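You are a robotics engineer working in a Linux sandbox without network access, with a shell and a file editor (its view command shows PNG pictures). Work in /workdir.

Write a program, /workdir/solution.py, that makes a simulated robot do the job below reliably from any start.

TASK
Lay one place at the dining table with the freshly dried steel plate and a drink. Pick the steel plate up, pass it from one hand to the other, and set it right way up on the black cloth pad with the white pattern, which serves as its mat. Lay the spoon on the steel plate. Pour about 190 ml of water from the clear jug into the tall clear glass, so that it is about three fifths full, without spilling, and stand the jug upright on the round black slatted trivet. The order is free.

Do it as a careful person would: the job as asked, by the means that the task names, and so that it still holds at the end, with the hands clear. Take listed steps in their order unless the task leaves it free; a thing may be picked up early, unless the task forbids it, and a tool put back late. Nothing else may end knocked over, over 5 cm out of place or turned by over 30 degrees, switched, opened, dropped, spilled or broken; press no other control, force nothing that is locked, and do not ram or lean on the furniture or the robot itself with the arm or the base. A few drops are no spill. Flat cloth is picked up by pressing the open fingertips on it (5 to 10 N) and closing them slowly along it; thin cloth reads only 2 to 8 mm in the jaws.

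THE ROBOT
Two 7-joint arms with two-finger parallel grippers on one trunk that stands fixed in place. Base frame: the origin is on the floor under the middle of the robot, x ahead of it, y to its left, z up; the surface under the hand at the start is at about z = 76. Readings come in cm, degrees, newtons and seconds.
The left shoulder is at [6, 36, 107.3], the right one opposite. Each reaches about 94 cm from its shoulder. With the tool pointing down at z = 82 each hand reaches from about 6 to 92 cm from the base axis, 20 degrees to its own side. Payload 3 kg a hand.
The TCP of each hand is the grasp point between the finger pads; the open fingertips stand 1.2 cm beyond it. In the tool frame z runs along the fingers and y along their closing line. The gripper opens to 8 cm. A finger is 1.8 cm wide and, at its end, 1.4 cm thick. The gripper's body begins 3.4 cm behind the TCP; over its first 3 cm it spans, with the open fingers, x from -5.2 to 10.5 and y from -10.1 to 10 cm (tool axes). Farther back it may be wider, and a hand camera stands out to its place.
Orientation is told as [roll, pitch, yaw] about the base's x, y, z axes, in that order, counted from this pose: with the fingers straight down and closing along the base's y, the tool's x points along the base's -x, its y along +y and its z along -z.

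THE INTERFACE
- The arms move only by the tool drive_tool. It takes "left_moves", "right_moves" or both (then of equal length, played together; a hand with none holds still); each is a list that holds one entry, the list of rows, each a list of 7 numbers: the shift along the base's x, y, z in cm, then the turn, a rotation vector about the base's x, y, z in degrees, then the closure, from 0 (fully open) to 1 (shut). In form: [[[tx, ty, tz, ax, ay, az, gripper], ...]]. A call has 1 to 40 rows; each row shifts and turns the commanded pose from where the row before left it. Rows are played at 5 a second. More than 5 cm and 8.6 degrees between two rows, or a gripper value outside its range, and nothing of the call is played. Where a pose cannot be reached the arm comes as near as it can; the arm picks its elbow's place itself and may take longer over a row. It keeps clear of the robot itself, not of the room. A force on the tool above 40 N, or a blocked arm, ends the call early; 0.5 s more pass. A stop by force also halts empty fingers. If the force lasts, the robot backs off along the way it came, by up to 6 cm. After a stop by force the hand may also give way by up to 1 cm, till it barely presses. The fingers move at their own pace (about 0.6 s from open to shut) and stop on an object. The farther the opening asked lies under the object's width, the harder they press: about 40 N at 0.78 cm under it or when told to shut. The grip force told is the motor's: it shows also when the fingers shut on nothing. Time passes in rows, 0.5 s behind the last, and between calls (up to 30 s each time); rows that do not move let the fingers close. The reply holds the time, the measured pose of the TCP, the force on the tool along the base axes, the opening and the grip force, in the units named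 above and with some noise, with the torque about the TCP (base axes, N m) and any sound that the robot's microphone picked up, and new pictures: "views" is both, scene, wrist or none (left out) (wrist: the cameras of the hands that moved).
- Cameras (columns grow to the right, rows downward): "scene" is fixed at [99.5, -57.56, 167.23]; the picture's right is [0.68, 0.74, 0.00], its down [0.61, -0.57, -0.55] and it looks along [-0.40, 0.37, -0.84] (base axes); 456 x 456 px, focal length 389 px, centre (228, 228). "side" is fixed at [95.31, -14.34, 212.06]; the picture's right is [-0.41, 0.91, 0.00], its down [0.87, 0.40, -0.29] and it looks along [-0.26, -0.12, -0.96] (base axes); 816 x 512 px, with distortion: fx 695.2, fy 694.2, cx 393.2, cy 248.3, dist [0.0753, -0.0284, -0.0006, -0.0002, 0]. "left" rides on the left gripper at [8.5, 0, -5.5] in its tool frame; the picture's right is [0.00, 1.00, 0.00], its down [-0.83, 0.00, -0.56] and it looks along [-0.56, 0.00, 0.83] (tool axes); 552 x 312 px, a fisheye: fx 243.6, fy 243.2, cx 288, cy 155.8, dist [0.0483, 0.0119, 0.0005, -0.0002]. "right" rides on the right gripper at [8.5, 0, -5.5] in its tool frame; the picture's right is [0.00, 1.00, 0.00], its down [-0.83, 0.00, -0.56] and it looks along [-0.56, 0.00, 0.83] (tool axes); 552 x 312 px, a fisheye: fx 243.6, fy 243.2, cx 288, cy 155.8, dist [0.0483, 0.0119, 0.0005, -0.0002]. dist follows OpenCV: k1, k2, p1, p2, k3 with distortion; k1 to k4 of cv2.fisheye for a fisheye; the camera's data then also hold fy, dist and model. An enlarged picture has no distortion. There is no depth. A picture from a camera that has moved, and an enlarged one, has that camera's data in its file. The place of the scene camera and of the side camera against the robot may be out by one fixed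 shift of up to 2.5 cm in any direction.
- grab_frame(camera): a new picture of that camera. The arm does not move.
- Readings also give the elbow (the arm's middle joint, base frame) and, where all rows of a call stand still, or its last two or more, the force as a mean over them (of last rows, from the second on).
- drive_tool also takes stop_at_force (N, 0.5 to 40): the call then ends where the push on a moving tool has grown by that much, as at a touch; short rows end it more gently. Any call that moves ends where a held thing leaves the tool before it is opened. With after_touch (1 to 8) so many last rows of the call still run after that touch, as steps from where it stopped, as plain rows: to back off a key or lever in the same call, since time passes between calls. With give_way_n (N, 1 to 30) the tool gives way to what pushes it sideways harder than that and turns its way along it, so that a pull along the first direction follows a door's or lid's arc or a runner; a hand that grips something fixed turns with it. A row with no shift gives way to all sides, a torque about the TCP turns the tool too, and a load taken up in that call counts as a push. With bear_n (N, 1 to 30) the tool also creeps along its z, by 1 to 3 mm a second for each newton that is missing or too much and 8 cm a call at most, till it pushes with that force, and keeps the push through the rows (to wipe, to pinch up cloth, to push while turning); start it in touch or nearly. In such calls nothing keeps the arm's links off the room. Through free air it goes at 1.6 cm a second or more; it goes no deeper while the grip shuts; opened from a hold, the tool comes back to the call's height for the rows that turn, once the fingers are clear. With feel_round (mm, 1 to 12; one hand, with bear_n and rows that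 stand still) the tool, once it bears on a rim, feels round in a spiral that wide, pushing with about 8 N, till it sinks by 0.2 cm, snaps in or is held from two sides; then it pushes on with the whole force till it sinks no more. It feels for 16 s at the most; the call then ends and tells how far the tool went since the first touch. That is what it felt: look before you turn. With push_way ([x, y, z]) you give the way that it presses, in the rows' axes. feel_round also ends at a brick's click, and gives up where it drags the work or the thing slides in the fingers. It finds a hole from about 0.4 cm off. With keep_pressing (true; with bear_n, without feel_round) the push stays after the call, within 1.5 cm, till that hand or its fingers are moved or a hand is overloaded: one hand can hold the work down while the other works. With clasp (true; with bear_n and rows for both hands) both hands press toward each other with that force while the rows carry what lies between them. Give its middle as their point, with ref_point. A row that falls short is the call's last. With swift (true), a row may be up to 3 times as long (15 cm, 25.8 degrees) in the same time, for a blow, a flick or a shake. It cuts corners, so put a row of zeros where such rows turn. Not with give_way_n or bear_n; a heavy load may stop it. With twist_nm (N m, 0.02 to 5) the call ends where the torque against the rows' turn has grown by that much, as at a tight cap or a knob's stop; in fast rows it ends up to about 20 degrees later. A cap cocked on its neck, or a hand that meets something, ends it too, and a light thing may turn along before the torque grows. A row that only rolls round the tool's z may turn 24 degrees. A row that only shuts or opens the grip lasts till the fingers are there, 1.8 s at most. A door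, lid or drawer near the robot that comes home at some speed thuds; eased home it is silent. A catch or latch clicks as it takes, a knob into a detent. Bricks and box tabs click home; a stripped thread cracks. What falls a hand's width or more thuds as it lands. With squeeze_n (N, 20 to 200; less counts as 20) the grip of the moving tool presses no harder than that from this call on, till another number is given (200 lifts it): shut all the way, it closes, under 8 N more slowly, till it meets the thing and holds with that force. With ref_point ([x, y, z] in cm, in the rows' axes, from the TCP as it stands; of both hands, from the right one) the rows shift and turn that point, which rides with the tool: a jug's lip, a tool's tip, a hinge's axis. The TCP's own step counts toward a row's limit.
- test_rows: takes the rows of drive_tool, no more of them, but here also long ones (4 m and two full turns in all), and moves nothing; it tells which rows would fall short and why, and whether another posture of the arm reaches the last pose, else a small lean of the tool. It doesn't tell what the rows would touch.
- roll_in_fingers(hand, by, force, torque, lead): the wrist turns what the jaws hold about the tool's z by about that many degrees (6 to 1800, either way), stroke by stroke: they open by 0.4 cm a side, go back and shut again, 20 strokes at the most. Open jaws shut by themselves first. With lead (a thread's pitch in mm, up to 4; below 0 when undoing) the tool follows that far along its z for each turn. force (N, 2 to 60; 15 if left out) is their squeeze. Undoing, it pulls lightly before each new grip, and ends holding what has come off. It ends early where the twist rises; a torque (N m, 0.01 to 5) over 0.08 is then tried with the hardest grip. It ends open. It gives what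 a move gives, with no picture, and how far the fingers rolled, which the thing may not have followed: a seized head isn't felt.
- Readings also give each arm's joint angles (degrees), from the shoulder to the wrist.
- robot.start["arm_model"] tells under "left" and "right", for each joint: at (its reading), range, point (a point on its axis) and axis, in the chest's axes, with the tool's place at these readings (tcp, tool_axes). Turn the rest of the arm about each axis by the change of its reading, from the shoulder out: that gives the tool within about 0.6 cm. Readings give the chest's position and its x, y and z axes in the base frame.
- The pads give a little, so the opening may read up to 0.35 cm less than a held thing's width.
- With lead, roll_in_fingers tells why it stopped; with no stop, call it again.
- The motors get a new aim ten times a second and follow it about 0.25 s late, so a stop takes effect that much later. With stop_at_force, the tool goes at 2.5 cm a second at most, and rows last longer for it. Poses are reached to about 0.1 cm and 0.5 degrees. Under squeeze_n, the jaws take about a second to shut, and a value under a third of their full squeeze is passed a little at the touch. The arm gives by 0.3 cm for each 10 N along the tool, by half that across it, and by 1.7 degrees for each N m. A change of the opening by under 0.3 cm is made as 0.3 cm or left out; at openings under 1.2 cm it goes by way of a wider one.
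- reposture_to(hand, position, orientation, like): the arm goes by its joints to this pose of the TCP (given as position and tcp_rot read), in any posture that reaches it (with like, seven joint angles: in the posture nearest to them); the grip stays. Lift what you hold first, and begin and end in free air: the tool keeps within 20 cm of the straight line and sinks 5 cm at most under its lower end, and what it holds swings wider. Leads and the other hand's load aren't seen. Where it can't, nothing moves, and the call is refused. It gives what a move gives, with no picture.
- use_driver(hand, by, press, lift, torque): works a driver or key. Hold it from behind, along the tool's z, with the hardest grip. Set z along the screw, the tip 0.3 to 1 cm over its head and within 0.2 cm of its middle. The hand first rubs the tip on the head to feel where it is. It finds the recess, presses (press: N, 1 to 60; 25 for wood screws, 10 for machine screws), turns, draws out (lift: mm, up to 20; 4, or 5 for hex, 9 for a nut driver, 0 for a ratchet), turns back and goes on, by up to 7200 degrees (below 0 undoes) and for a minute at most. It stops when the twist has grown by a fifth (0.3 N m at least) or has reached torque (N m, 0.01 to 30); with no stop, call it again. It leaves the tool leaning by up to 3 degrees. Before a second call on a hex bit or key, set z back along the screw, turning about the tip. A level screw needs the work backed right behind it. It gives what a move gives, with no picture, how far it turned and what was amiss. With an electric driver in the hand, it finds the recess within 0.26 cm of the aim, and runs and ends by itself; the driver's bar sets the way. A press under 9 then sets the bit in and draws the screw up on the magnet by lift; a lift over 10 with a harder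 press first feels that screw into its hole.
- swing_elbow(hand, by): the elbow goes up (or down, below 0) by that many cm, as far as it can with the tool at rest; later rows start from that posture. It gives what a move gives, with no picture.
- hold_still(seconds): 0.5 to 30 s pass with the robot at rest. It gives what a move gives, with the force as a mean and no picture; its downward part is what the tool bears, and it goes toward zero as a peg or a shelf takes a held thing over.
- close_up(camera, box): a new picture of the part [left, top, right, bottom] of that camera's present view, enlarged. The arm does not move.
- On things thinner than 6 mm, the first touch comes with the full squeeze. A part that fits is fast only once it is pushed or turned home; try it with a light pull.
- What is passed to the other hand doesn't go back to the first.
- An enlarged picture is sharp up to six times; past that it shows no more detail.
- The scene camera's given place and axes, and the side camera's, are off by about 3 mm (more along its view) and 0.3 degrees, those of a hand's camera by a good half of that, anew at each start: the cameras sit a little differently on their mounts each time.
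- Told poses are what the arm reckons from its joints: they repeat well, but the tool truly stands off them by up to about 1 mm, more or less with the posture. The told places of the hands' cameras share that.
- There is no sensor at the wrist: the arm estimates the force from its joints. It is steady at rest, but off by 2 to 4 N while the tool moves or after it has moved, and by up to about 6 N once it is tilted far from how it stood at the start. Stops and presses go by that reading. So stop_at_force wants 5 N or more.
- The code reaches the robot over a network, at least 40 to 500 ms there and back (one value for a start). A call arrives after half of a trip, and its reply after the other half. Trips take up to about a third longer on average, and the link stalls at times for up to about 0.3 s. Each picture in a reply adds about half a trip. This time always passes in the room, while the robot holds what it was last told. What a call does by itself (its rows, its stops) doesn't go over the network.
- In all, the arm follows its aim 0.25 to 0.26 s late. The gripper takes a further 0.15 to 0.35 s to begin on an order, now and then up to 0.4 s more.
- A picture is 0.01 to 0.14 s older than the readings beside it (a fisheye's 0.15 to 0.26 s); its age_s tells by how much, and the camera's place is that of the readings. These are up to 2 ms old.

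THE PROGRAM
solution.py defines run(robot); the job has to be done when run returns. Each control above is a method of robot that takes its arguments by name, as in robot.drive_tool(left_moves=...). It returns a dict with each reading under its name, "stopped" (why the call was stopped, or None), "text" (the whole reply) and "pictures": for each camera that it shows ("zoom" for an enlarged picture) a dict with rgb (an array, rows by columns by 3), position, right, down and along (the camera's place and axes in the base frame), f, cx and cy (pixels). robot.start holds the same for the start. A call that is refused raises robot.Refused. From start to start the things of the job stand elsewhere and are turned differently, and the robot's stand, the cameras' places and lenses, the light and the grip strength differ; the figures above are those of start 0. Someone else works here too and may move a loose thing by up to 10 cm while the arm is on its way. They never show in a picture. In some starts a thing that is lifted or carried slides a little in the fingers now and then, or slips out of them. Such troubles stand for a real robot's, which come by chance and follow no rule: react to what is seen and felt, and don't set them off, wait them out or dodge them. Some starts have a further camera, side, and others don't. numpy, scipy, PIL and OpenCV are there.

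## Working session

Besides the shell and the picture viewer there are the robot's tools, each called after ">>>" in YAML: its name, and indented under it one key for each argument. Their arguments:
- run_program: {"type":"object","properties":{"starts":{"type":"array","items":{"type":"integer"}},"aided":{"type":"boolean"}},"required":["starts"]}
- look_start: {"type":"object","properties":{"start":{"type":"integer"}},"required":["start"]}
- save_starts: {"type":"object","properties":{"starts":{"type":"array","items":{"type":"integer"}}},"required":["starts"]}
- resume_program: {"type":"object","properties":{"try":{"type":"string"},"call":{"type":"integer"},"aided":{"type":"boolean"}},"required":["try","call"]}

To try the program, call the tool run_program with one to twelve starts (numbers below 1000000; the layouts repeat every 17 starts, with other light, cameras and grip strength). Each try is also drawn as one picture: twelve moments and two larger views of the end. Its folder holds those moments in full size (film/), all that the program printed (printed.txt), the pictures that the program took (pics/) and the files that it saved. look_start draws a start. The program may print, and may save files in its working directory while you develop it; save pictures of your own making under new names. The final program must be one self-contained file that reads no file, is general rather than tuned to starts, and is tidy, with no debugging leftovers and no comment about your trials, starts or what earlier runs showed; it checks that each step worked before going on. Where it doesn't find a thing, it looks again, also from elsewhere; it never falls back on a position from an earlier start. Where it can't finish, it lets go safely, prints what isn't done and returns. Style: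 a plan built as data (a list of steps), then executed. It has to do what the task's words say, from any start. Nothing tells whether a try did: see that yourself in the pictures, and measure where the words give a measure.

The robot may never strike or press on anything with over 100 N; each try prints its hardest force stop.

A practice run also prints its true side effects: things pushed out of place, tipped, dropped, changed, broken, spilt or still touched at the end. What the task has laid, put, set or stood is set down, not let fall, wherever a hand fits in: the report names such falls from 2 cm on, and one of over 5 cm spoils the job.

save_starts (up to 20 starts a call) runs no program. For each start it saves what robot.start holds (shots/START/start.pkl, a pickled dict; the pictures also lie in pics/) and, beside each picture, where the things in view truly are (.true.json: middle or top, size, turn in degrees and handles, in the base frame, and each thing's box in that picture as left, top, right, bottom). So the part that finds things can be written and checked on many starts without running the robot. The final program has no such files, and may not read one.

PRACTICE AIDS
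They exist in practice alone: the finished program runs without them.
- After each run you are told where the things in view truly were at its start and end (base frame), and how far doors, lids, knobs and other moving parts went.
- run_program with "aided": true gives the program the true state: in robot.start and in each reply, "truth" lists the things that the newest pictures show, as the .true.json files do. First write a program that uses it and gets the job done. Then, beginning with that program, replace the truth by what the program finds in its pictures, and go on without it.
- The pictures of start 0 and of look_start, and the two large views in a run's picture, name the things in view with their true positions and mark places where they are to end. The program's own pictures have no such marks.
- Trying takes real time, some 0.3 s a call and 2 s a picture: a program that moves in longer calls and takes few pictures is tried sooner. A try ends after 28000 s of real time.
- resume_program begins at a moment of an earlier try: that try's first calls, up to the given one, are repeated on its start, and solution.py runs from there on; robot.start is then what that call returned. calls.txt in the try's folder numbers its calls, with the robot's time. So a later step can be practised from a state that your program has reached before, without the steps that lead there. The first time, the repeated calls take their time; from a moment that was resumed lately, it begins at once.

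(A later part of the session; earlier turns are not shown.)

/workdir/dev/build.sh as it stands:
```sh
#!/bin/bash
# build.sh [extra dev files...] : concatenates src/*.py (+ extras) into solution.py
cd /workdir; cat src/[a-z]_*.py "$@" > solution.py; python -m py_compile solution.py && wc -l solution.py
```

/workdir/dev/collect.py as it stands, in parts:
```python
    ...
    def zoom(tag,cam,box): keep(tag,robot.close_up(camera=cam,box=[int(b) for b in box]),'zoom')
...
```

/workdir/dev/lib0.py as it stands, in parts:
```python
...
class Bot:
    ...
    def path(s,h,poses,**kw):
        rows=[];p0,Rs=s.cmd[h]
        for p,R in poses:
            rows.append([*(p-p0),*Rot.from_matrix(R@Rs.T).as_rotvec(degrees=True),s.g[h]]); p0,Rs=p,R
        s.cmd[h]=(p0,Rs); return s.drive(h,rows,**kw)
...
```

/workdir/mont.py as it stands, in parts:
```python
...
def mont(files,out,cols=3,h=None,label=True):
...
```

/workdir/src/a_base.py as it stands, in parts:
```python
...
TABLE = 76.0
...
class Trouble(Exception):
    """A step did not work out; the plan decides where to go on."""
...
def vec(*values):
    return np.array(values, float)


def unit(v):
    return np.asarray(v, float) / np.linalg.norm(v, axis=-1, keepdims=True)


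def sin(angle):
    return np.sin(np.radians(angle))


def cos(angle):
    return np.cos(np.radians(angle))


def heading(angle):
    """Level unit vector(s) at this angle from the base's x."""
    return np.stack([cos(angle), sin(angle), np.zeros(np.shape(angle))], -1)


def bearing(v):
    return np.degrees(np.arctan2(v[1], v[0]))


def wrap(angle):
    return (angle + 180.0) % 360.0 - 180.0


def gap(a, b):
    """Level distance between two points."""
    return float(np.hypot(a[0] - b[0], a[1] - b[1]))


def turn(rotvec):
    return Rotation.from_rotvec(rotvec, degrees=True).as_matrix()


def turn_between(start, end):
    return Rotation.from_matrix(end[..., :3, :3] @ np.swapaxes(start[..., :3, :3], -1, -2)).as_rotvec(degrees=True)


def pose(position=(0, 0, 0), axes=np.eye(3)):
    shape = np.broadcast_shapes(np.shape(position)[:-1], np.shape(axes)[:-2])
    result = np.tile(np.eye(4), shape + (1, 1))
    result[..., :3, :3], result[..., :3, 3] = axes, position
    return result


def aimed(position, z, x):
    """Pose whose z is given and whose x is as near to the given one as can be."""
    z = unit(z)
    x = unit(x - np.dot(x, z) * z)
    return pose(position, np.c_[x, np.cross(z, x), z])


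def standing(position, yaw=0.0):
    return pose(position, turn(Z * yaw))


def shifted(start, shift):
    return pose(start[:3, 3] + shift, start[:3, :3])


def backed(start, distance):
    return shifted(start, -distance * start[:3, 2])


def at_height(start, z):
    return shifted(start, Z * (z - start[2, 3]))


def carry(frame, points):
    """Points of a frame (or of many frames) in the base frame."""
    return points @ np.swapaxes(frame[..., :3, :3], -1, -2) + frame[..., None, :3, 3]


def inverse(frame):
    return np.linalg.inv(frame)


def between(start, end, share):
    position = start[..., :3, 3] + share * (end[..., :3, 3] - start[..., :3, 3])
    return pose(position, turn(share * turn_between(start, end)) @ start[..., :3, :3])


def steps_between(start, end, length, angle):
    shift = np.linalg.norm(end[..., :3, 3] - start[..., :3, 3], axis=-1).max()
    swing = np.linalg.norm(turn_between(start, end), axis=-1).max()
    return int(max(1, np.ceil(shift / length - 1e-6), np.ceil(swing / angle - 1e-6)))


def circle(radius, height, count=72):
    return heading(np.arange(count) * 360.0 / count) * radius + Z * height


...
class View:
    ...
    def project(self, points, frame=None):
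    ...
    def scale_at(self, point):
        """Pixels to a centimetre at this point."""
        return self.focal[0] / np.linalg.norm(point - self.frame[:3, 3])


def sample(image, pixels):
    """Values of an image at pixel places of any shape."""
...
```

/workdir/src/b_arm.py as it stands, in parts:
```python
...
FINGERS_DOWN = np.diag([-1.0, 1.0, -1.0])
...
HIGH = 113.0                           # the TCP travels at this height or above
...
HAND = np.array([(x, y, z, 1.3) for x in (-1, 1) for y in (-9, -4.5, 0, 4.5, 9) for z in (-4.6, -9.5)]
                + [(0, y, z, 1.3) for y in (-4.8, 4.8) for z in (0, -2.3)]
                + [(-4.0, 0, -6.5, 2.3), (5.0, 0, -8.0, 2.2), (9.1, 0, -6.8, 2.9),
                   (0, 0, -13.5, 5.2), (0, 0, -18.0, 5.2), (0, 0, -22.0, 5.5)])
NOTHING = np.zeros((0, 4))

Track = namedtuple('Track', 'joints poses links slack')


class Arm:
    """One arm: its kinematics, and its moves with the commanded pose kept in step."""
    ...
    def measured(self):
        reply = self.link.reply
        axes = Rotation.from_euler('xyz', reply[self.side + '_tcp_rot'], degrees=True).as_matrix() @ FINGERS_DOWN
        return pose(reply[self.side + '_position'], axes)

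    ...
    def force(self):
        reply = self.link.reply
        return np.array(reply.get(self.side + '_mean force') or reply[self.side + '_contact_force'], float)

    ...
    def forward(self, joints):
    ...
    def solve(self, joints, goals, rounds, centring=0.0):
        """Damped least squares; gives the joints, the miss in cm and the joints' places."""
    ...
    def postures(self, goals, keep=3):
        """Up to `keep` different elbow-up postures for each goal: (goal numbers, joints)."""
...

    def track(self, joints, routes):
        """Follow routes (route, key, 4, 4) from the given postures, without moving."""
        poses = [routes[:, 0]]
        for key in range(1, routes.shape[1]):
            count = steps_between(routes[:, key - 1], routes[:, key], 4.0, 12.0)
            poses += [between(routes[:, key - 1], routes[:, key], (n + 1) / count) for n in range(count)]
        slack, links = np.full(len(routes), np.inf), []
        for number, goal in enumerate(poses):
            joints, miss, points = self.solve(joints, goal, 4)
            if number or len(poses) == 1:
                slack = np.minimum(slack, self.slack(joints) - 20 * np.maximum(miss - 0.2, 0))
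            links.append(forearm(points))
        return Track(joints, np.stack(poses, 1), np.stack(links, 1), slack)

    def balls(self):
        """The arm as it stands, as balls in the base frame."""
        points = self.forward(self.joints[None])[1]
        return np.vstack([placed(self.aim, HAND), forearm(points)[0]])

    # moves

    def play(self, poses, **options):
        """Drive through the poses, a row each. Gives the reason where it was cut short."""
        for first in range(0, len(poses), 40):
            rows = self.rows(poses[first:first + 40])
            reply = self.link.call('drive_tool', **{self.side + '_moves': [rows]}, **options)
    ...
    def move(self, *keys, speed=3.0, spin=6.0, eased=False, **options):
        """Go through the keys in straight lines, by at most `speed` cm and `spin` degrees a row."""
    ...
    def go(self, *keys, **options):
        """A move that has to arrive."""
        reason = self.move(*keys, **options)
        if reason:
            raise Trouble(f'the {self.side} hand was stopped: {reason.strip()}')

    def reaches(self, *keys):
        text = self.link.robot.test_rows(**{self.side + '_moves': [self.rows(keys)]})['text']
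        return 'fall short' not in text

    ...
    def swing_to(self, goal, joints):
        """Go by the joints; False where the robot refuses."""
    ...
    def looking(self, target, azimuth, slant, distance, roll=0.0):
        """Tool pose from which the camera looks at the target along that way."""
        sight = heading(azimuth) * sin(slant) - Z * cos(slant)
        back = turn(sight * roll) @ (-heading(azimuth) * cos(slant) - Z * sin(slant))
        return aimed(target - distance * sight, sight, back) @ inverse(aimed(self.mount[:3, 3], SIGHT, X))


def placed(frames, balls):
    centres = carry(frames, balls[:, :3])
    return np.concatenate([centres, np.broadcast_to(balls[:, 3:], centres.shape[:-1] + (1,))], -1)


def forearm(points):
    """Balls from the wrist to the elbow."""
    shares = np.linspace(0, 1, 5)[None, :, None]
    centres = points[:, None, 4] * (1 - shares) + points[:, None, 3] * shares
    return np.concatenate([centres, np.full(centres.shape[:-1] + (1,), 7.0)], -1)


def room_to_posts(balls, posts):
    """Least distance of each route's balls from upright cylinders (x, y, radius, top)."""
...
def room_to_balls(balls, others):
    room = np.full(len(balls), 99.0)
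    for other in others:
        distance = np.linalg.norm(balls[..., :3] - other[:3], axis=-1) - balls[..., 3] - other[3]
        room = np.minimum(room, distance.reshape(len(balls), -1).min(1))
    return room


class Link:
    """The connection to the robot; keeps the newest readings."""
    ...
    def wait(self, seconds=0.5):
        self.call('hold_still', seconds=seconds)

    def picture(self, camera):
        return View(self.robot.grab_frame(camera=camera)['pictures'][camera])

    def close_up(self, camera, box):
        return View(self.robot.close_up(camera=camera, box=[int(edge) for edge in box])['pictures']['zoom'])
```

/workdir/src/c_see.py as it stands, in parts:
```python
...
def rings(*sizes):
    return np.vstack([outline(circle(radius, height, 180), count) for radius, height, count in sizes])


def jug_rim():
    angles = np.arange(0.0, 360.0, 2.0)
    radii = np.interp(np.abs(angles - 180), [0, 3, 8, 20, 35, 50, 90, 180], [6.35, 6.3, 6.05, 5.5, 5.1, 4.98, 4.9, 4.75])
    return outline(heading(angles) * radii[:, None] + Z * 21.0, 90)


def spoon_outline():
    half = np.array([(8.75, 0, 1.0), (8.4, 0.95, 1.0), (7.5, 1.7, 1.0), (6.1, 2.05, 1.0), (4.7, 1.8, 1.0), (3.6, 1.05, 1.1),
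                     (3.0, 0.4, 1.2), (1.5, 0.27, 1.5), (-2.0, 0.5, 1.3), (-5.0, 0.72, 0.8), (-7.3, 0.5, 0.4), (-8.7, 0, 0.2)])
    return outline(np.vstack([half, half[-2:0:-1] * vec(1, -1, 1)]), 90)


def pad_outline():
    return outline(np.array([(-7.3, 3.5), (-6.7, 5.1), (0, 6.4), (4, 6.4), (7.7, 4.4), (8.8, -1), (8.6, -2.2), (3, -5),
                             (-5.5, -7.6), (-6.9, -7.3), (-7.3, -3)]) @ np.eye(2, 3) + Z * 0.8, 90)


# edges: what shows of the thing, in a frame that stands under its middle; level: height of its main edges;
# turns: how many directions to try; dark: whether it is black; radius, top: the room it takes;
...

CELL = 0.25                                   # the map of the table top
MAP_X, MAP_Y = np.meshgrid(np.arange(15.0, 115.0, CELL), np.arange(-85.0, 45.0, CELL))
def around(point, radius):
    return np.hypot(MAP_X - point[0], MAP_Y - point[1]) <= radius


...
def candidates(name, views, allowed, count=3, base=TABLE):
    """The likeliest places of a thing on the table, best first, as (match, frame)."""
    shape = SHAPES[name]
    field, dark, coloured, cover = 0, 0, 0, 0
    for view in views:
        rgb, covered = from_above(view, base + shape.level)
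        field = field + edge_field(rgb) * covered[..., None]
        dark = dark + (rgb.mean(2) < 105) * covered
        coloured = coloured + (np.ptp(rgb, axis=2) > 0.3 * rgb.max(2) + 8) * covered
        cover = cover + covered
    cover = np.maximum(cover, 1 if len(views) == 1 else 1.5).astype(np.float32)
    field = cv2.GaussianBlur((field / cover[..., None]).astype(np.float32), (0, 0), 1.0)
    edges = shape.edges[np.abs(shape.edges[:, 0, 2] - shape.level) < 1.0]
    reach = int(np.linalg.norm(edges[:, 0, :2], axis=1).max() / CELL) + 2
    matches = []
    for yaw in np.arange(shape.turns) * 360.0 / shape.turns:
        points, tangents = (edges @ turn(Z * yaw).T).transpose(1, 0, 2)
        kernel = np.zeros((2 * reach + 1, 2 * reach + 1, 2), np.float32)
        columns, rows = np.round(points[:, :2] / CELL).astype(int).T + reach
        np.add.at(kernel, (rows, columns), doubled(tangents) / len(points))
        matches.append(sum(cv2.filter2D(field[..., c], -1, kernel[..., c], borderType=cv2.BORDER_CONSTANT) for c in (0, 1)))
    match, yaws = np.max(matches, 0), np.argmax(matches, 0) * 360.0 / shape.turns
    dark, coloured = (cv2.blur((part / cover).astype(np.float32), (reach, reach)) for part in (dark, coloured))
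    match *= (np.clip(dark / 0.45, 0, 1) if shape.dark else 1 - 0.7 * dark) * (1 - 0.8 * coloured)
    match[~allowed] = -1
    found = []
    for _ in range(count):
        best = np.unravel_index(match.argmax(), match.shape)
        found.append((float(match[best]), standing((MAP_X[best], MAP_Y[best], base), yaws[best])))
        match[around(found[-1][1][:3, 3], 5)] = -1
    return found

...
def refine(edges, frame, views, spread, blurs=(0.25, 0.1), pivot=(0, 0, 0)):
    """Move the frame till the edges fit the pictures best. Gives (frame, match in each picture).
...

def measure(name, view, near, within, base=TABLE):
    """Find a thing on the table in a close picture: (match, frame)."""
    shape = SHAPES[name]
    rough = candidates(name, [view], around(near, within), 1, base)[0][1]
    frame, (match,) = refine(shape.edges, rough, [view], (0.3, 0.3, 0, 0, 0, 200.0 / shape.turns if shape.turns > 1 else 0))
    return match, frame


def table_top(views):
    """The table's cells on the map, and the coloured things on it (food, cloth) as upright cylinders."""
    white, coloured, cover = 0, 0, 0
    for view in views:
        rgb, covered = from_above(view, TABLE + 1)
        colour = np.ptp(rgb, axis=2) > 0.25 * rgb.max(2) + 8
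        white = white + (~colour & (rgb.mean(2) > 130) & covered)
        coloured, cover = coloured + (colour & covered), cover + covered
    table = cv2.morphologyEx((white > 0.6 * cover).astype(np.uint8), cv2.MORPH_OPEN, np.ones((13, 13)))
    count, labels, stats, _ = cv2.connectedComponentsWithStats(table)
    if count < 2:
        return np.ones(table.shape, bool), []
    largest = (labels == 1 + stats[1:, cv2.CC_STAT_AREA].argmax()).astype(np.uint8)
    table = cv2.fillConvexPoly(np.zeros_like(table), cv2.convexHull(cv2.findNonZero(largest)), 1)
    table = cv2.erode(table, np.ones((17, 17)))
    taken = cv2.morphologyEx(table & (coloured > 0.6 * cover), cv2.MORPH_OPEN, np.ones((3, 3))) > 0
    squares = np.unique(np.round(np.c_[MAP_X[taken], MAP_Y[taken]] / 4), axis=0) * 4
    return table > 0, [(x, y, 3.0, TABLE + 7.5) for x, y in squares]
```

```bash
cd /workdir; python - <<'E'
import sys,glob; sys.path.insert(0,'dev'); from mont import mont
import numpy as np; from PIL import Image
fs=sorted(glob.glob('runs/007_start0/pics/*zoom.png')); fs=[f for f in fs if Image.open(f).size[0]==552]; print(len(fs))
ims=[np.array(Image.open(f).convert('RGB')) for f in fs]; sel=[ims[i] for i in (0,7,8,9,10,11)]
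d=[np.clip(128+4*((i[...,2]*1.-i[...,0])-(ims[0][...,2]*1.-ims[0][...,0])),0,255).astype(np.uint8) for i in sel]
mont([i[100:480,130:430] for i in sel]+[np.dstack([x]*3)[100:480,130:430] for x in d],'/tmp/v/a.png',6)
E
```

```text
12
```

View /tmp/v/a.png

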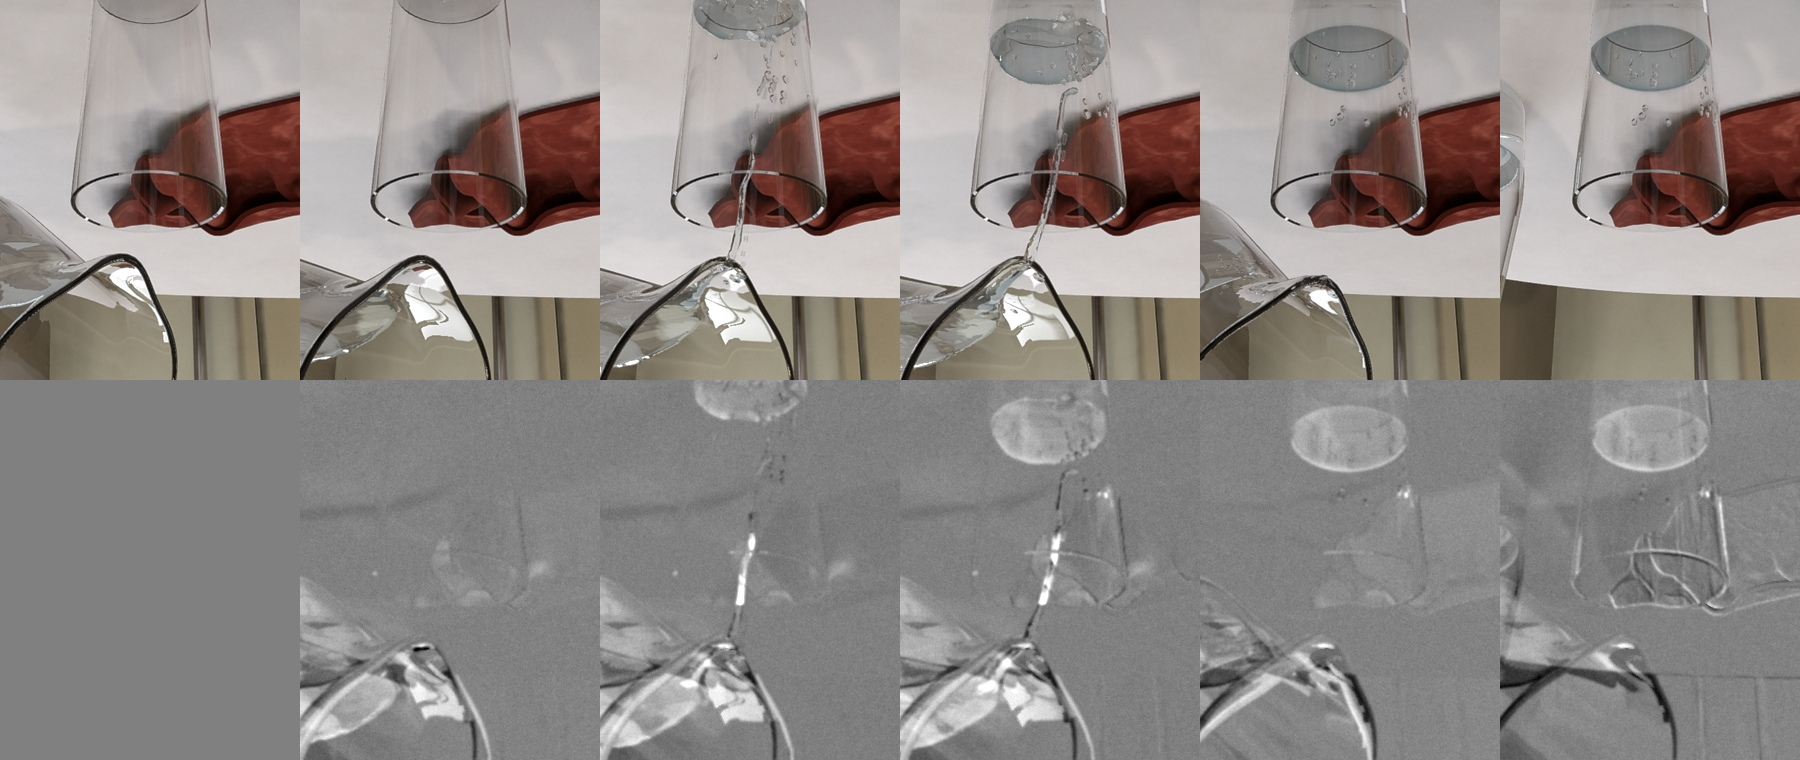

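```bash
cd /workdir; python - <<'E'
p='src/c_see.py'; s=open(p).read()
i=s.index('# edges: what shows'); j=s.index('CELL = 0.25')
s=s[:i]+'''# edges: what shows of the thing, in a frame that stands under its middle; level: the height of its main edges;
# turns: how many directions to try; dark: the grey that it stays under (the table is 200), if it is dark;
# lined: its edge is a thin dark line; size, top: the room that it takes; sure: the match that counts as found.
Shape = namedtuple('Shape', 'edges level turns dark lined size top sure')
SHAPES = {
    'plate': Shape(rings((11.38, 2.6, 90), (9.1, 2.3, 40), (6.9, 0.4, 30), (4.45, 0.4, 30)), 2.5, 1, 0, False, 11.5, 2.7, 0.28),
    'trivet': Shape(rings((8.9, 1.6, 90)), 1.6, 1, 110, False, 9.0, 1.8, 0.35),
    'pad': Shape(pad_outline(), 0.8, 60, 70, False, 8.5, 1.9, 0.33),
    'jug': Shape(jug_rim(), 21.0, 24, 0, True, 6.2, 21.0, 0.33),
    'glass': Shape(rings((3.29, 12.5, 60)), 12.5, 1, 0, True, 3.4, 12.5, 0.3),
    'spoon': Shape(spoon_outline(), 1.0, 72, 0, False, 8.8, 1.7, 0.32),
}

'''+s[j:]
s=s.replace("dark = dark + (rgb.mean(2) < 105) * covered","dark = dark + (rgb.mean(2) < (shape.dark or 90)) * covered")
s=s.replace("(np.clip(dark / 0.45, 0, 1) if shape.dark else 1 - 0.7 * dark) * (1 - 0.8 * coloured)","(np.clip(dark / 0.45, 0, 1) if shape.dark else 1 - 0.5 * dark) * (1 - 0.5 * coloured)")
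i=s.index('def measure('); j=s.index('def table_top')
s=s[:i]+'''def dark_line(edges, frame, view):
    """1 where the edges lie on a line that is darker than both its sides, 0 where they do not."""
    across = np.cross(edges[:, 1], Z)[:, None] * np.linspace(-0.36, 0.36, 13)[:, None]
    grey = sample(view.rgb.mean(2).astype(np.float32), view.project(carry(frame, edges[:, :1] + across))) + 10
    ratio = grey[:, 4:9].min(1) / np.minimum(grey[:, :2].mean(1), grey[:, -2:].mean(1))
    return float(np.clip((0.95 - np.percentile(ratio, 40)) / 0.15, 0, 1))


def measure(name, view, allowed, base=TABLE):
    """Find a thing that stands at the base's height in a close picture: (match, frame)."""
    shape = SHAPES[name]
    results = []
    for rough, frame in candidates(name, [view], allowed, 2, base):
        if rough > 0.15 or not results:
            spread = (0.3, 0.3, 0, 0, 0, 200.0 / shape.turns if shape.turns > 1 else 0)
            frame, (match,) = refine(shape.edges, frame, [view], spread)
            match = np.sqrt(max(match, 0) * max(rough, 0)) * (dark_line(shape.edges, frame, view) if shape.lined else 1)
            results.append((match, frame))
    return max(results, key=lambda result: result[0])


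GLASS_FLOOR = 0.6


def glass_inside(height):
    return 2.72 + 0.036 * height


def millilitres(level):
    low, high = glass_inside(GLASS_FLOOR), glass_inside(level)
    return np.pi / 3 * (level - GLASS_FLOOR) * (low ** 2 + low * high + high ** 2)


def water_in(glass, view, empty):
    """Millilitres in the glass, from the disc that has turned bluer than in the picture of the empty glass."""
    def blueness(picture):
        rgb = cv2.GaussianBlur(picture.rgb.astype(np.float32), (0, 0), 1.2) + 15
        blue = np.log(rgb[..., 2] / rgb[..., 0])
        return blue - np.median(blue)

    change = blueness(view) - blueness(empty)
    levels = np.arange(GLASS_FLOOR, 12.2, 0.04)[:, None, None]
    edge = view.project(carry(glass, circle(1.0, 0.0, 60) * glass_inside(levels) + Z * levels))
    outward = unit(np.roll(edge, -1, 1) - np.roll(edge, 1, 1))[..., ::-1] * vec(1, -1)
    outward *= np.sign((outward * (edge - edge.mean(1, keepdims=True))).sum(-1, keepdims=True))
    outward *= view.scale_at(glass[:3, 3] + Z * 6)
    step = sum(sample(change, edge - reach * outward) - sample(change, edge + reach * outward) for reach in (0.1, 0.2, 0.35))
    contrast = np.clip(step / 3, -0.15, 0.15).mean(1)
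    return millilitres(float(levels[contrast.argmax(), 0, 0])) if contrast.max() > 0.025 else 0.0


'''+s[j:]
open(p,'w').write(s)
p='src/b_arm.py'; s=open(p).read()
s=s.replace("Track = namedtuple('Track', 'joints poses links slack')\n\n\n","\n")
i=s.index('    def track('); j=s.index('    def balls(')
s=s[:i]+'''    def track(self, joints, routes):
        """Follow routes (route, key, 4, 4) from the given postures as the robot would, without moving.

        Gives the joints at each key, the poses and the forearm on the way, and the least slack.
        """
        joints, miss, points = self.solve(joints, routes[:, 0], 2)
        at_keys, poses, links = [joints], [routes[:, 0]], [forearm(points)]
        slack = np.maximum(self.slack(joints), 5)
        for key in range(1, routes.shape[1]):
            count = steps_between(routes[:, key - 1], routes[:, key], 3.0, 8.0)
            for n in range(count):
                poses.append(between(routes[:, key - 1], routes[:, key], (n + 1) / count))
                joints, miss, points = self.solve(joints, poses[-1], 3)
                slack = np.minimum(slack + (99 if len(poses) == 2 else 0), self.slack(joints) - 20 * np.maximum(miss - 0.2, 0))
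                links.append(forearm(points))
            at_keys.append(joints)
        return np.stack(at_keys, 1), np.stack(poses, 1), np.stack(links, 1), slack

    def swing(self, joints):
        """The poses and the forearm on the way to each of these postures, going by the joints."""
        way = self.joints + np.linspace(0.1, 1, 10)[:, None] * (joints - self.joints)[:, None]
        poses, points, _ = self.forward(way.reshape(-1, 7))
        return poses.reshape(len(joints), -1, 4, 4), forearm(points).reshape(len(joints), 10, -1, 4)

'''+s[j:]
open(p,'w').write(s)
E
cat > src/d_job.py <<'E'
# ------------------------------------------------- how the things are handled

def plate_grip(slant, depth, rise, flip):
    """Tool pose in the plate's frame at the rim on its +x side.

    slant: from the plate's axis; depth: of the rim between the fingers; rise: of the TCP toward the upper finger.
    """
    along, up = -X * sin(slant) - Z * cos(slant), Z * sin(slant) - X * cos(slant)
    return aimed(vec(11.5, 0, 2.5) + depth * along + rise * up, along, np.cross(flip * up, along))


def tipped(angle):
    """The plate tipped on its foot, with its +x side going up."""
    return pose(-6.9 * X) @ pose(axes=turn(-Y * angle)) @ pose(6.9 * X)


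# Rows of (tip, slant, depth, rise). The first hand pinches the plate's wall and works it deep into the fingers;
# the second holds the flat rim and lets it ease out between the pads, as the palm would meet the table otherwise.
PLATE_PINCH = [(0, 8, 1.0, 1.1), (4, 19, 1.2, 0.6), (9, 37, 1.6, -0.25), (14, 44, 1.8, -0.75)]
PLATE_HELD = (41, 2.2, 1.7)
PLATE_TAKEN = (84, 1.0, 0.0)
PLATE_EASED = [(18, 84, 1.0, 0.1), (13, 75, 1.0, 0.25), (8, 64, 1.0, 0.4), (4, 53, 1.0, 0.6)]
PLATE_BALLS = np.c_[np.vstack([circle(10.3, 1.9, 18), circle(6.0, 1.2, 10), circle(0, 1.2, 1)]), np.full(29, 1.2)]

SPOON_GRIP = vec(1.0, 0, 1.45)
SPOON_ON_PLATE = pose((-2.0, 0, 1.2), turn(Y * 7.5))     # its bowl on the plate's floor, its handle on the rim

SPOUT = vec(-6.35, 0, 21.0)                              # the jug's +x points to its handle
JUG_BALLS = np.vstack([[(0, 0, 6, 6.0), (0, 0, 11, 5.7), (0, 0, 16, 5.2), (8.5, 0, 14, 2.8)],
                       np.c_[np.vstack([circle(4.6, 1.0, 8), circle(4.6, 20.0, 8)]), np.ones(16)]])
JUG_SAG = 3.0                                            # how far the full jug leans forward in the hand
CARRY_HEIGHT = 15.5                                      # of the jug's foot, over the glass's rim
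WATER = 190.0


def jug_grip(side):
    """Tool pose in the jug's frame: both fingers stand in the handle's loop, to be spread against it."""
    return aimed(vec(7.0, 0, 12.8), side * Y * cos(8) - X * sin(8), X)


def pouring(glass, azimuth, tilt):
    """The jug's frame with its spout over the glass, tilted that far, its handle to that side."""
    height = np.interp(tilt, [0, 30, 45, 55, 65, 72], [21 + CARRY_HEIGHT, 26.5, 22.0, 18.8, 16.0, 15.0])
    spout = glass[:3, 3] + 1.6 * heading(azimuth) + Z * height
    return standing(spout, azimuth) @ pose(axes=turn(-Y * tilt)) @ pose(-SPOUT)


# ------------------------------------------------------- the robot at the table

Option = namedtuple('Option', 'merit arm tag route joints')
Held = namedtuple('Held', 'name frame balls')            # the thing's frame and balls in the tool frame
REST = {'left': vec(40, 30, 120), 'right': vec(34, -54, 120)}
SURVEYS = [[('right', (50, -42), 8), ('left', (50, -2), 8), ('right', (82, -42), 16), ('left', (80, -8), 22)],
           [('right', (68, -58), 12), ('left', (62, 16), 10), ('right', (90, -22), 26), ('left', (60, -22), 24)]]


class Robot:
    """Both arms, what they know of the table, and the ways to look and to move among the things on it."""

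    def __init__(self, robot):
        self.link = Link(robot)
        self.arms = {side: Arm(self.link, side) for side in ('right', 'left')}
        self.things, self.held, self.guesses = {}, {}, {}
        self.table, self.clutter = np.ones(MAP_X.shape, bool), []

    def other(self, arm):
        return self.arms['left' if arm.side == 'right' else 'right']

    def place(self, name):
        return self.things[name][:3, 3]

    def hold(self, arm, name, frame, balls):
        self.held[arm.side] = Held(name, frame, placed(frame, balls))
        self.things.pop(name, None)

    # choosing among ways

    def posts(self, skip=()):
        posts = list(self.clutter)
        for name, frame in {**self.guesses, **self.things}.items():
            if name not in skip and name != 'spoon':
                posts.append((*frame[:2, 3], SHAPES[name].size, frame[2, 3] + SHAPES[name].top))
                if name == 'jug':
                    posts.append((*(frame[:2, 3] + 8.5 * frame[:2, 0]), 2.8, frame[2, 3] + 20))
        return posts

    def taken_by(self, arm):
        held = self.held.get(arm.side)
        return np.vstack([arm.balls(), placed(arm.aim, held.balls) if held else NOTHING])

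    def options(self, arm, routes, start=None, anchor=0, skip=(), load=None, avoid=None):
        """Rank routes, given as {tag: (cost, key poses)}, by joint slack and free room; best first.

        With `start` (joints) they are followed from that posture; without it the arm swings to the
        first key, in a posture that suits the key `anchor`. The hand may touch the things in `skip`.
        """
        if not routes:
            return []
        tags = list(routes)
        costs, keys = np.array([routes[tag][0] for tag in tags], float), np.array([routes[tag][1] for tag in tags])
        if load is None:
            load = self.held[arm.side].balls if arm.side in self.held else NOTHING
        body = np.vstack([HAND, load])
        avoid = self.taken_by(self.other(arm)) if avoid is None else avoid
        if start is None:
            numbers, joints = arm.postures(keys[:, anchor], 3 if len(tags) < 30 else 2)
            if not len(numbers):
                return []
            if anchor:
                joints = arm.track(joints, keys[numbers, anchor::-1])[0][:, -1]
        else:
            numbers, joints = np.arange(len(tags)), np.tile(start, (len(tags), 1))
        at_keys, poses, links, slack = arm.track(joints, keys[numbers])
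        hand = placed(poses, body)
        room = np.min([room_to_posts(hand, self.posts(skip)), room_to_posts(links, self.posts()) - 1,
                       room_to_balls(np.concatenate([hand, links], 2), avoid) - 1,
                       (links[..., 2] - links[..., 3]).min((1, 2)) - TABLE - 1], 0)
        merit = -costs[numbers]
        if start is None:
            poses, links = arm.swing(joints)
            swung = np.concatenate([placed(poses, body), links], 2)
            room = np.min([room, room_to_posts(swung, self.posts()) - 3, room_to_balls(swung, avoid) - 2,
                           (swung[..., 2] - swung[..., 3]).min((1, 2)) - TABLE - 8], 0)
            slack = np.minimum(slack, arm.slack(joints))
            merit = merit - 0.25 * np.abs(joints - arm.joints).sum(1)
        merit = merit + np.minimum(slack, 20) / 4 + 2 * np.minimum(room, 3.5)
        return [Option(merit[i], arm, tags[numbers[i]], keys[numbers[i]], at_keys[i])
                for i in np.argsort(-merit) if slack[i] > 3 and room[i] > 0.6]

    def swing_in(self, options, what):
        """Go to the start of the best option that the robot accepts and can follow to its end."""
        for option in sorted(options, key=lambda o: -o.merit)[:5]:
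            arm = option.arm
            if arm.swing_to(option.route[0], option.joints[0]) and (len(option.route) == 1 or arm.reaches(*option.route[1:])):
                return option
            if self.link.reply['stopped']:
                break
        raise Trouble(f'there is no free way to {what}')

    def rise(self, arm, height=HIGH - 5):
        if arm.aim[2, 3] < height:
            arm.move(at_height(arm.aim, height))

    def rest(self, arm):
        """Take an empty hand up and out of the way."""
        if gap(arm.aim[:3, 3], REST[arm.side]) > 3:
            goal = {0: (0, [pose(REST[arm.side], FINGERS_DOWN)])}
            if not self.options(arm, goal):
                self.rise(arm, HIGH)
            self.swing_in(self.options(arm, goal), f'rest the {arm.side} hand')

    # looking

    def views_of(self, arm, target, radius, slants=(12, 22, 32, 42, 52), height=119.0):
        """Options for a hand camera to look down on a target with nothing in between."""
        routes, blocking = {}, self.taken_by(self.other(arm))
        for offset in (0, -35, 35, -70, 70):
            for slant in slants:
                distance = max(height - target[2], 26) / cos(slant)
                goal = arm.looking(target, bearing(target - arm.shoulder) + offset, slant, distance)
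                shares = np.linspace(0.15, 0.8, 6)[:, None]
                sight = np.c_[(goal @ arm.mount)[:3, 3] * (1 - shares) + target * shares, radius * shares]
                hidden = max(0, -room_to_balls(sight[None], blocking)[0])
                routes[offset, slant] = (slant / 8 + abs(offset) / 50 + 2 * hidden, [goal])
        return self.options(arm, routes)

    def snap(self, arm, points):
        """An enlarged picture of these points from a hand camera."""
        self.link.wait()
        pixels = arm.camera.project(points, arm.measured @ arm.mount)
        limit = arm.camera.size
        low = np.clip(pixels.min(0), (limit[0] / 2 - 190, 0), (limit[0] / 2 + 130, limit[1] - 60))
        high = np.clip(pixels.max(0), low + 60, (limit[0] / 2 + 190, limit[1]))
        return self.link.close_up(arm.side, [*low, *high])

    def free_for(self, name):
        """Where a thing can be, given where the others are."""
        allowed = self.table.copy()
        for other, frame in self.things.items():
            if other != name and other != 'spoon' and {name, other} not in ({'plate', 'pad'}, {'jug', 'trivet'}):
                allowed &= ~around(frame[:3, 3], 0.8 * SHAPES[other].size)
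        return allowed

    def seen(self, name, arm, near, within=4.0):
        """Measure a thing from where the camera is now; its frame, or None."""
        shape, middle = SHAPES[name], near[:3, 3]
        view = self.snap(arm, middle + circle(shape.size + min(within, 6), shape.level, 12))
        match, frame = measure(name, view, around(middle, within) & self.free_for(name), middle[2])
        return frame if match > shape.sure else None

    def look(self, name, near, arms, within=12.0):
        target = near[:3, 3] + Z * SHAPES[name].level
        options = [option for arm in arms for option in self.views_of(arm, target, SHAPES[name].size)]
        arm = self.swing_in(options, f'look at the {name}').arm
        return self.seen(name, arm, near, within), arm

    def survey(self, stations, arms):
        """Overview pictures of the table from high up."""
        views = []
        for side, spot, slant in stations:
            for arm in sorted(arms, key=lambda a: a.side != side):
                target = vec(*spot, TABLE)
                routes = {more: (more, [arm.looking(target, 0, slant + more, 54 / cos(slant + more))]) for more in (0, 8, 16, 24)}
                try:
                    self.swing_in(self.options(arm, routes), 'survey the table')
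                except Trouble:
                    continue
                self.link.wait()
                views.append(self.link.picture(arm.side))
                break
        return views

    def find(self, name, arms=None, views=None):
        """Measure a thing anew; where it is not as last seen, search the table, then from elsewhere."""
        arms = arms or [arm for side, arm in self.arms.items() if side not in self.held]
        last = self.things.pop(name, None)
        tries = [] if last is None else [last]
        searches = ([views] if views else []) + [None] * len(SURVEYS)
        while tries or searches:
            if not tries:
                pictures = searches.pop(0) or self.survey(SURVEYS[-1 - len(searches)], arms)
                tries = [frame for _, frame in candidates(name, pictures, self.free_for(name))] if pictures else []
                continue
            self.guesses[name] = near = tries.pop(0)
            try:
                frame, arm = self.look(name, near, arms)
                if frame is not None and gap(frame[:3, 3], near[:3, 3]) > 4:
                    frame, arm = self.look(name, frame, [arm], 4.0)
            except Trouble:
                continue
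            if frame is not None:
                self.things[name] = frame
                del self.guesses[name]
                return frame
        self.guesses.pop(name, None)
        raise Trouble(f'the {name} was not found')

    def seen_in_hand(self, arm, cameras, spread, pivot):
        """Measure how the held thing sits in the hand; False where it does not show there."""
        held = self.held[arm.side]
        shape, frame = SHAPES[held.name], arm.aim @ held.frame
        points = carry(frame, shape.edges[:, 0])
        views = [self.snap(camera, np.vstack([points + shift for shift in 1.5 * np.r_[np.eye(3), -np.eye(3)]])) for camera in cameras]
        frame, matches = refine(shape.edges, arm.measured @ held.frame, views, spread, (0.6, 0.3, 0.12), pivot)
        if max(matches) < 0.7 * shape.sure:
            return False
        frame = inverse(arm.measured) @ frame
        self.held[arm.side] = Held(held.name, frame, placed(frame @ inverse(held.frame), held.balls))
        return True

    def tool_for(self, arm, frame):
        """Where the tool has to be for the held thing to be there."""
        return frame @ inverse(self.held[arm.side].frame)


E
cat > src/e_steps.py <<'E'
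# ----------------------------------------------------------------- the steps

class Job(Robot):
    """The steps of the job. Each checks its own result and raises Trouble where that is amiss."""

    def __init__(self, robot):
        super().__init__(robot)
        self.giver, self.taker = self.arms['right'], self.arms['left']
        self.worker = None          # the hand with the spoon or the jug
        self.flip = 1               # which way round the fingers hold the plate
        self.poured = 0.0

    def find_things(self):
        for arm in self.arms.values():
            arm.grip(0)
        views = self.survey(SURVEYS[0], list(self.arms.values()))
        if not views:
            raise Trouble('the table could not be surveyed')
        self.table, self.clutter = table_top(views)
        for name in SHAPES:
            self.things[name] = candidates(name, views, self.free_for(name), 1)[0][1]
        self.rest(self.arms['left'])
        for name in ('jug', 'glass', 'trivet', 'pad'):
            self.find(name, views=views)

    # the plate

    def pinch_route(self, plate, azimuth, flip):
        frame = standing(plate[:3, 3], azimuth)
        keys = [shifted(frame @ tipped(tip) @ plate_grip(*grip, flip), Z * 0.3) for tip, *grip in PLATE_PINCH]
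        return [shifted(keys[0], Z * 30), shifted(keys[0], Z * 9), *keys, shifted(keys[-1], Z * 5)]

    def pick_plate(self):
        arm = self.giver
        self.rest(self.other(arm))
        plate = self.find('plate', [arm])
        wanted = -100 if arm.side == 'right' else 100
        routes = {}
        for azimuth in range(0, 360, 20):
            for flip in (1, -1):
                route = self.pinch_route(plate, azimuth, flip)
                offer = standing(plate[:3, 3] + Z * 25, wanted) @ plate_grip(*PLATE_HELD, flip)
                routes[azimuth, flip] = (abs(wrap(azimuth - wanted)) / 30, route + [at_height(route[-1], offer[2, 3]), offer])
        arm.grip(0.2)
        option = self.swing_in(self.options(arm, routes, anchor=2, skip=['plate']), 'the plate')
        azimuth, self.flip = option.tag
        arm.go(option.route[1])
        plate = self.seen('plate', arm, plate, 2.0)
        if plate is None:
            raise Trouble('the plate is not where it was')
        _, over, pinch, *working, lifted = self.pinch_route(plate, azimuth, self.flip)
        arm.go(over, shifted(pinch, Z * 3), speed=2)
        arm.go(pinch, speed=0.5, stop_at_force=9)
        if not 1.2 < arm.grip(1, squeeze=20) < 3.8:
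            raise Trouble('the fingers missed the wall of the plate')
        for key in working:
            # The jaws close as the plate slides in, which the robot may take for a loss.
            if arm.move(key, speed=0.4, spin=2):
                arm.go(key, speed=0.4, spin=2)
        arm.grip(1)
        self.hold(arm, 'plate', inverse(plate_grip(*PLATE_HELD, self.flip)), PLATE_BALLS)
        arm.go(lifted, speed=1)
        self.check_plate(arm, [arm])

    def check_plate(self, arm, cameras):
        if not 0.08 < arm.width < 1.2 or not self.seen_in_hand(arm, cameras, (0.6, 0.6, 0.4, 2.5, 2.5, 0), (10, 0, 2.5)):
            raise Trouble(f'the plate is not safe in the {arm.side} hand')

    def plate_goal(self):
        """The middle of the pad, or as near to it as leaves room to the glass and the jug."""
        goal = self.place('pad') + Z * 1.85
        for name in ('glass', 'jug'):
            if name in self.things:
                lack = SHAPES['plate'].size + SHAPES[name].size + 1.0 - gap(goal, self.place(name))
                goal = goal + np.clip(lack, 0, 3) * heading(bearing(goal - self.place(name)))
        return goal

    def ease_route(self, azimuth, flip, slip=np.eye(4)):
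        frame = standing(self.plate_goal() - Z * 0.35, azimuth)
        keys = [frame @ tipped(tip) @ slip @ plate_grip(*grip, flip) for tip, *grip in PLATE_EASED]
        return [shifted(keys[0], Z * 15), *keys, backed(keys[-1], 6), shifted(backed(keys[-1], 6), Z * 22)]

    def pass_plate(self):
        giver, taker = self.giver, self.taker
        pad, offers = self.place('pad'), {}
        for ahead in (3, 10):
            for height in (20, 27):
                for azimuth in (-130, -110, -90, -70):
                    offer = self.tool_for(giver, standing(pad + vec(ahead, 0, height), azimuth) @ tipped(-8))
                    offers[ahead, height, azimuth] = (height / 7 + abs(azimuth + 100) / 20,
                                                      [giver.aim, at_height(giver.aim, offer[2, 3]), offer])
        for offer in self.options(giver, offers, giver.joints)[:8]:
            standing_by = placed(offer.route[-1], HAND)
            plate = offer.route[-1] @ self.held[giver.side].frame
            if self.options(taker, self.take_routes(plate), anchor=3, skip=['pad'], avoid=standing_by):
                break
        else:
            raise Trouble('there is no free way to pass the plate')
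        giver.go(*offer.route[1:], speed=2, spin=4, eased=True)
        self.check_plate(giver, [giver])
        taker.grip(0.3)
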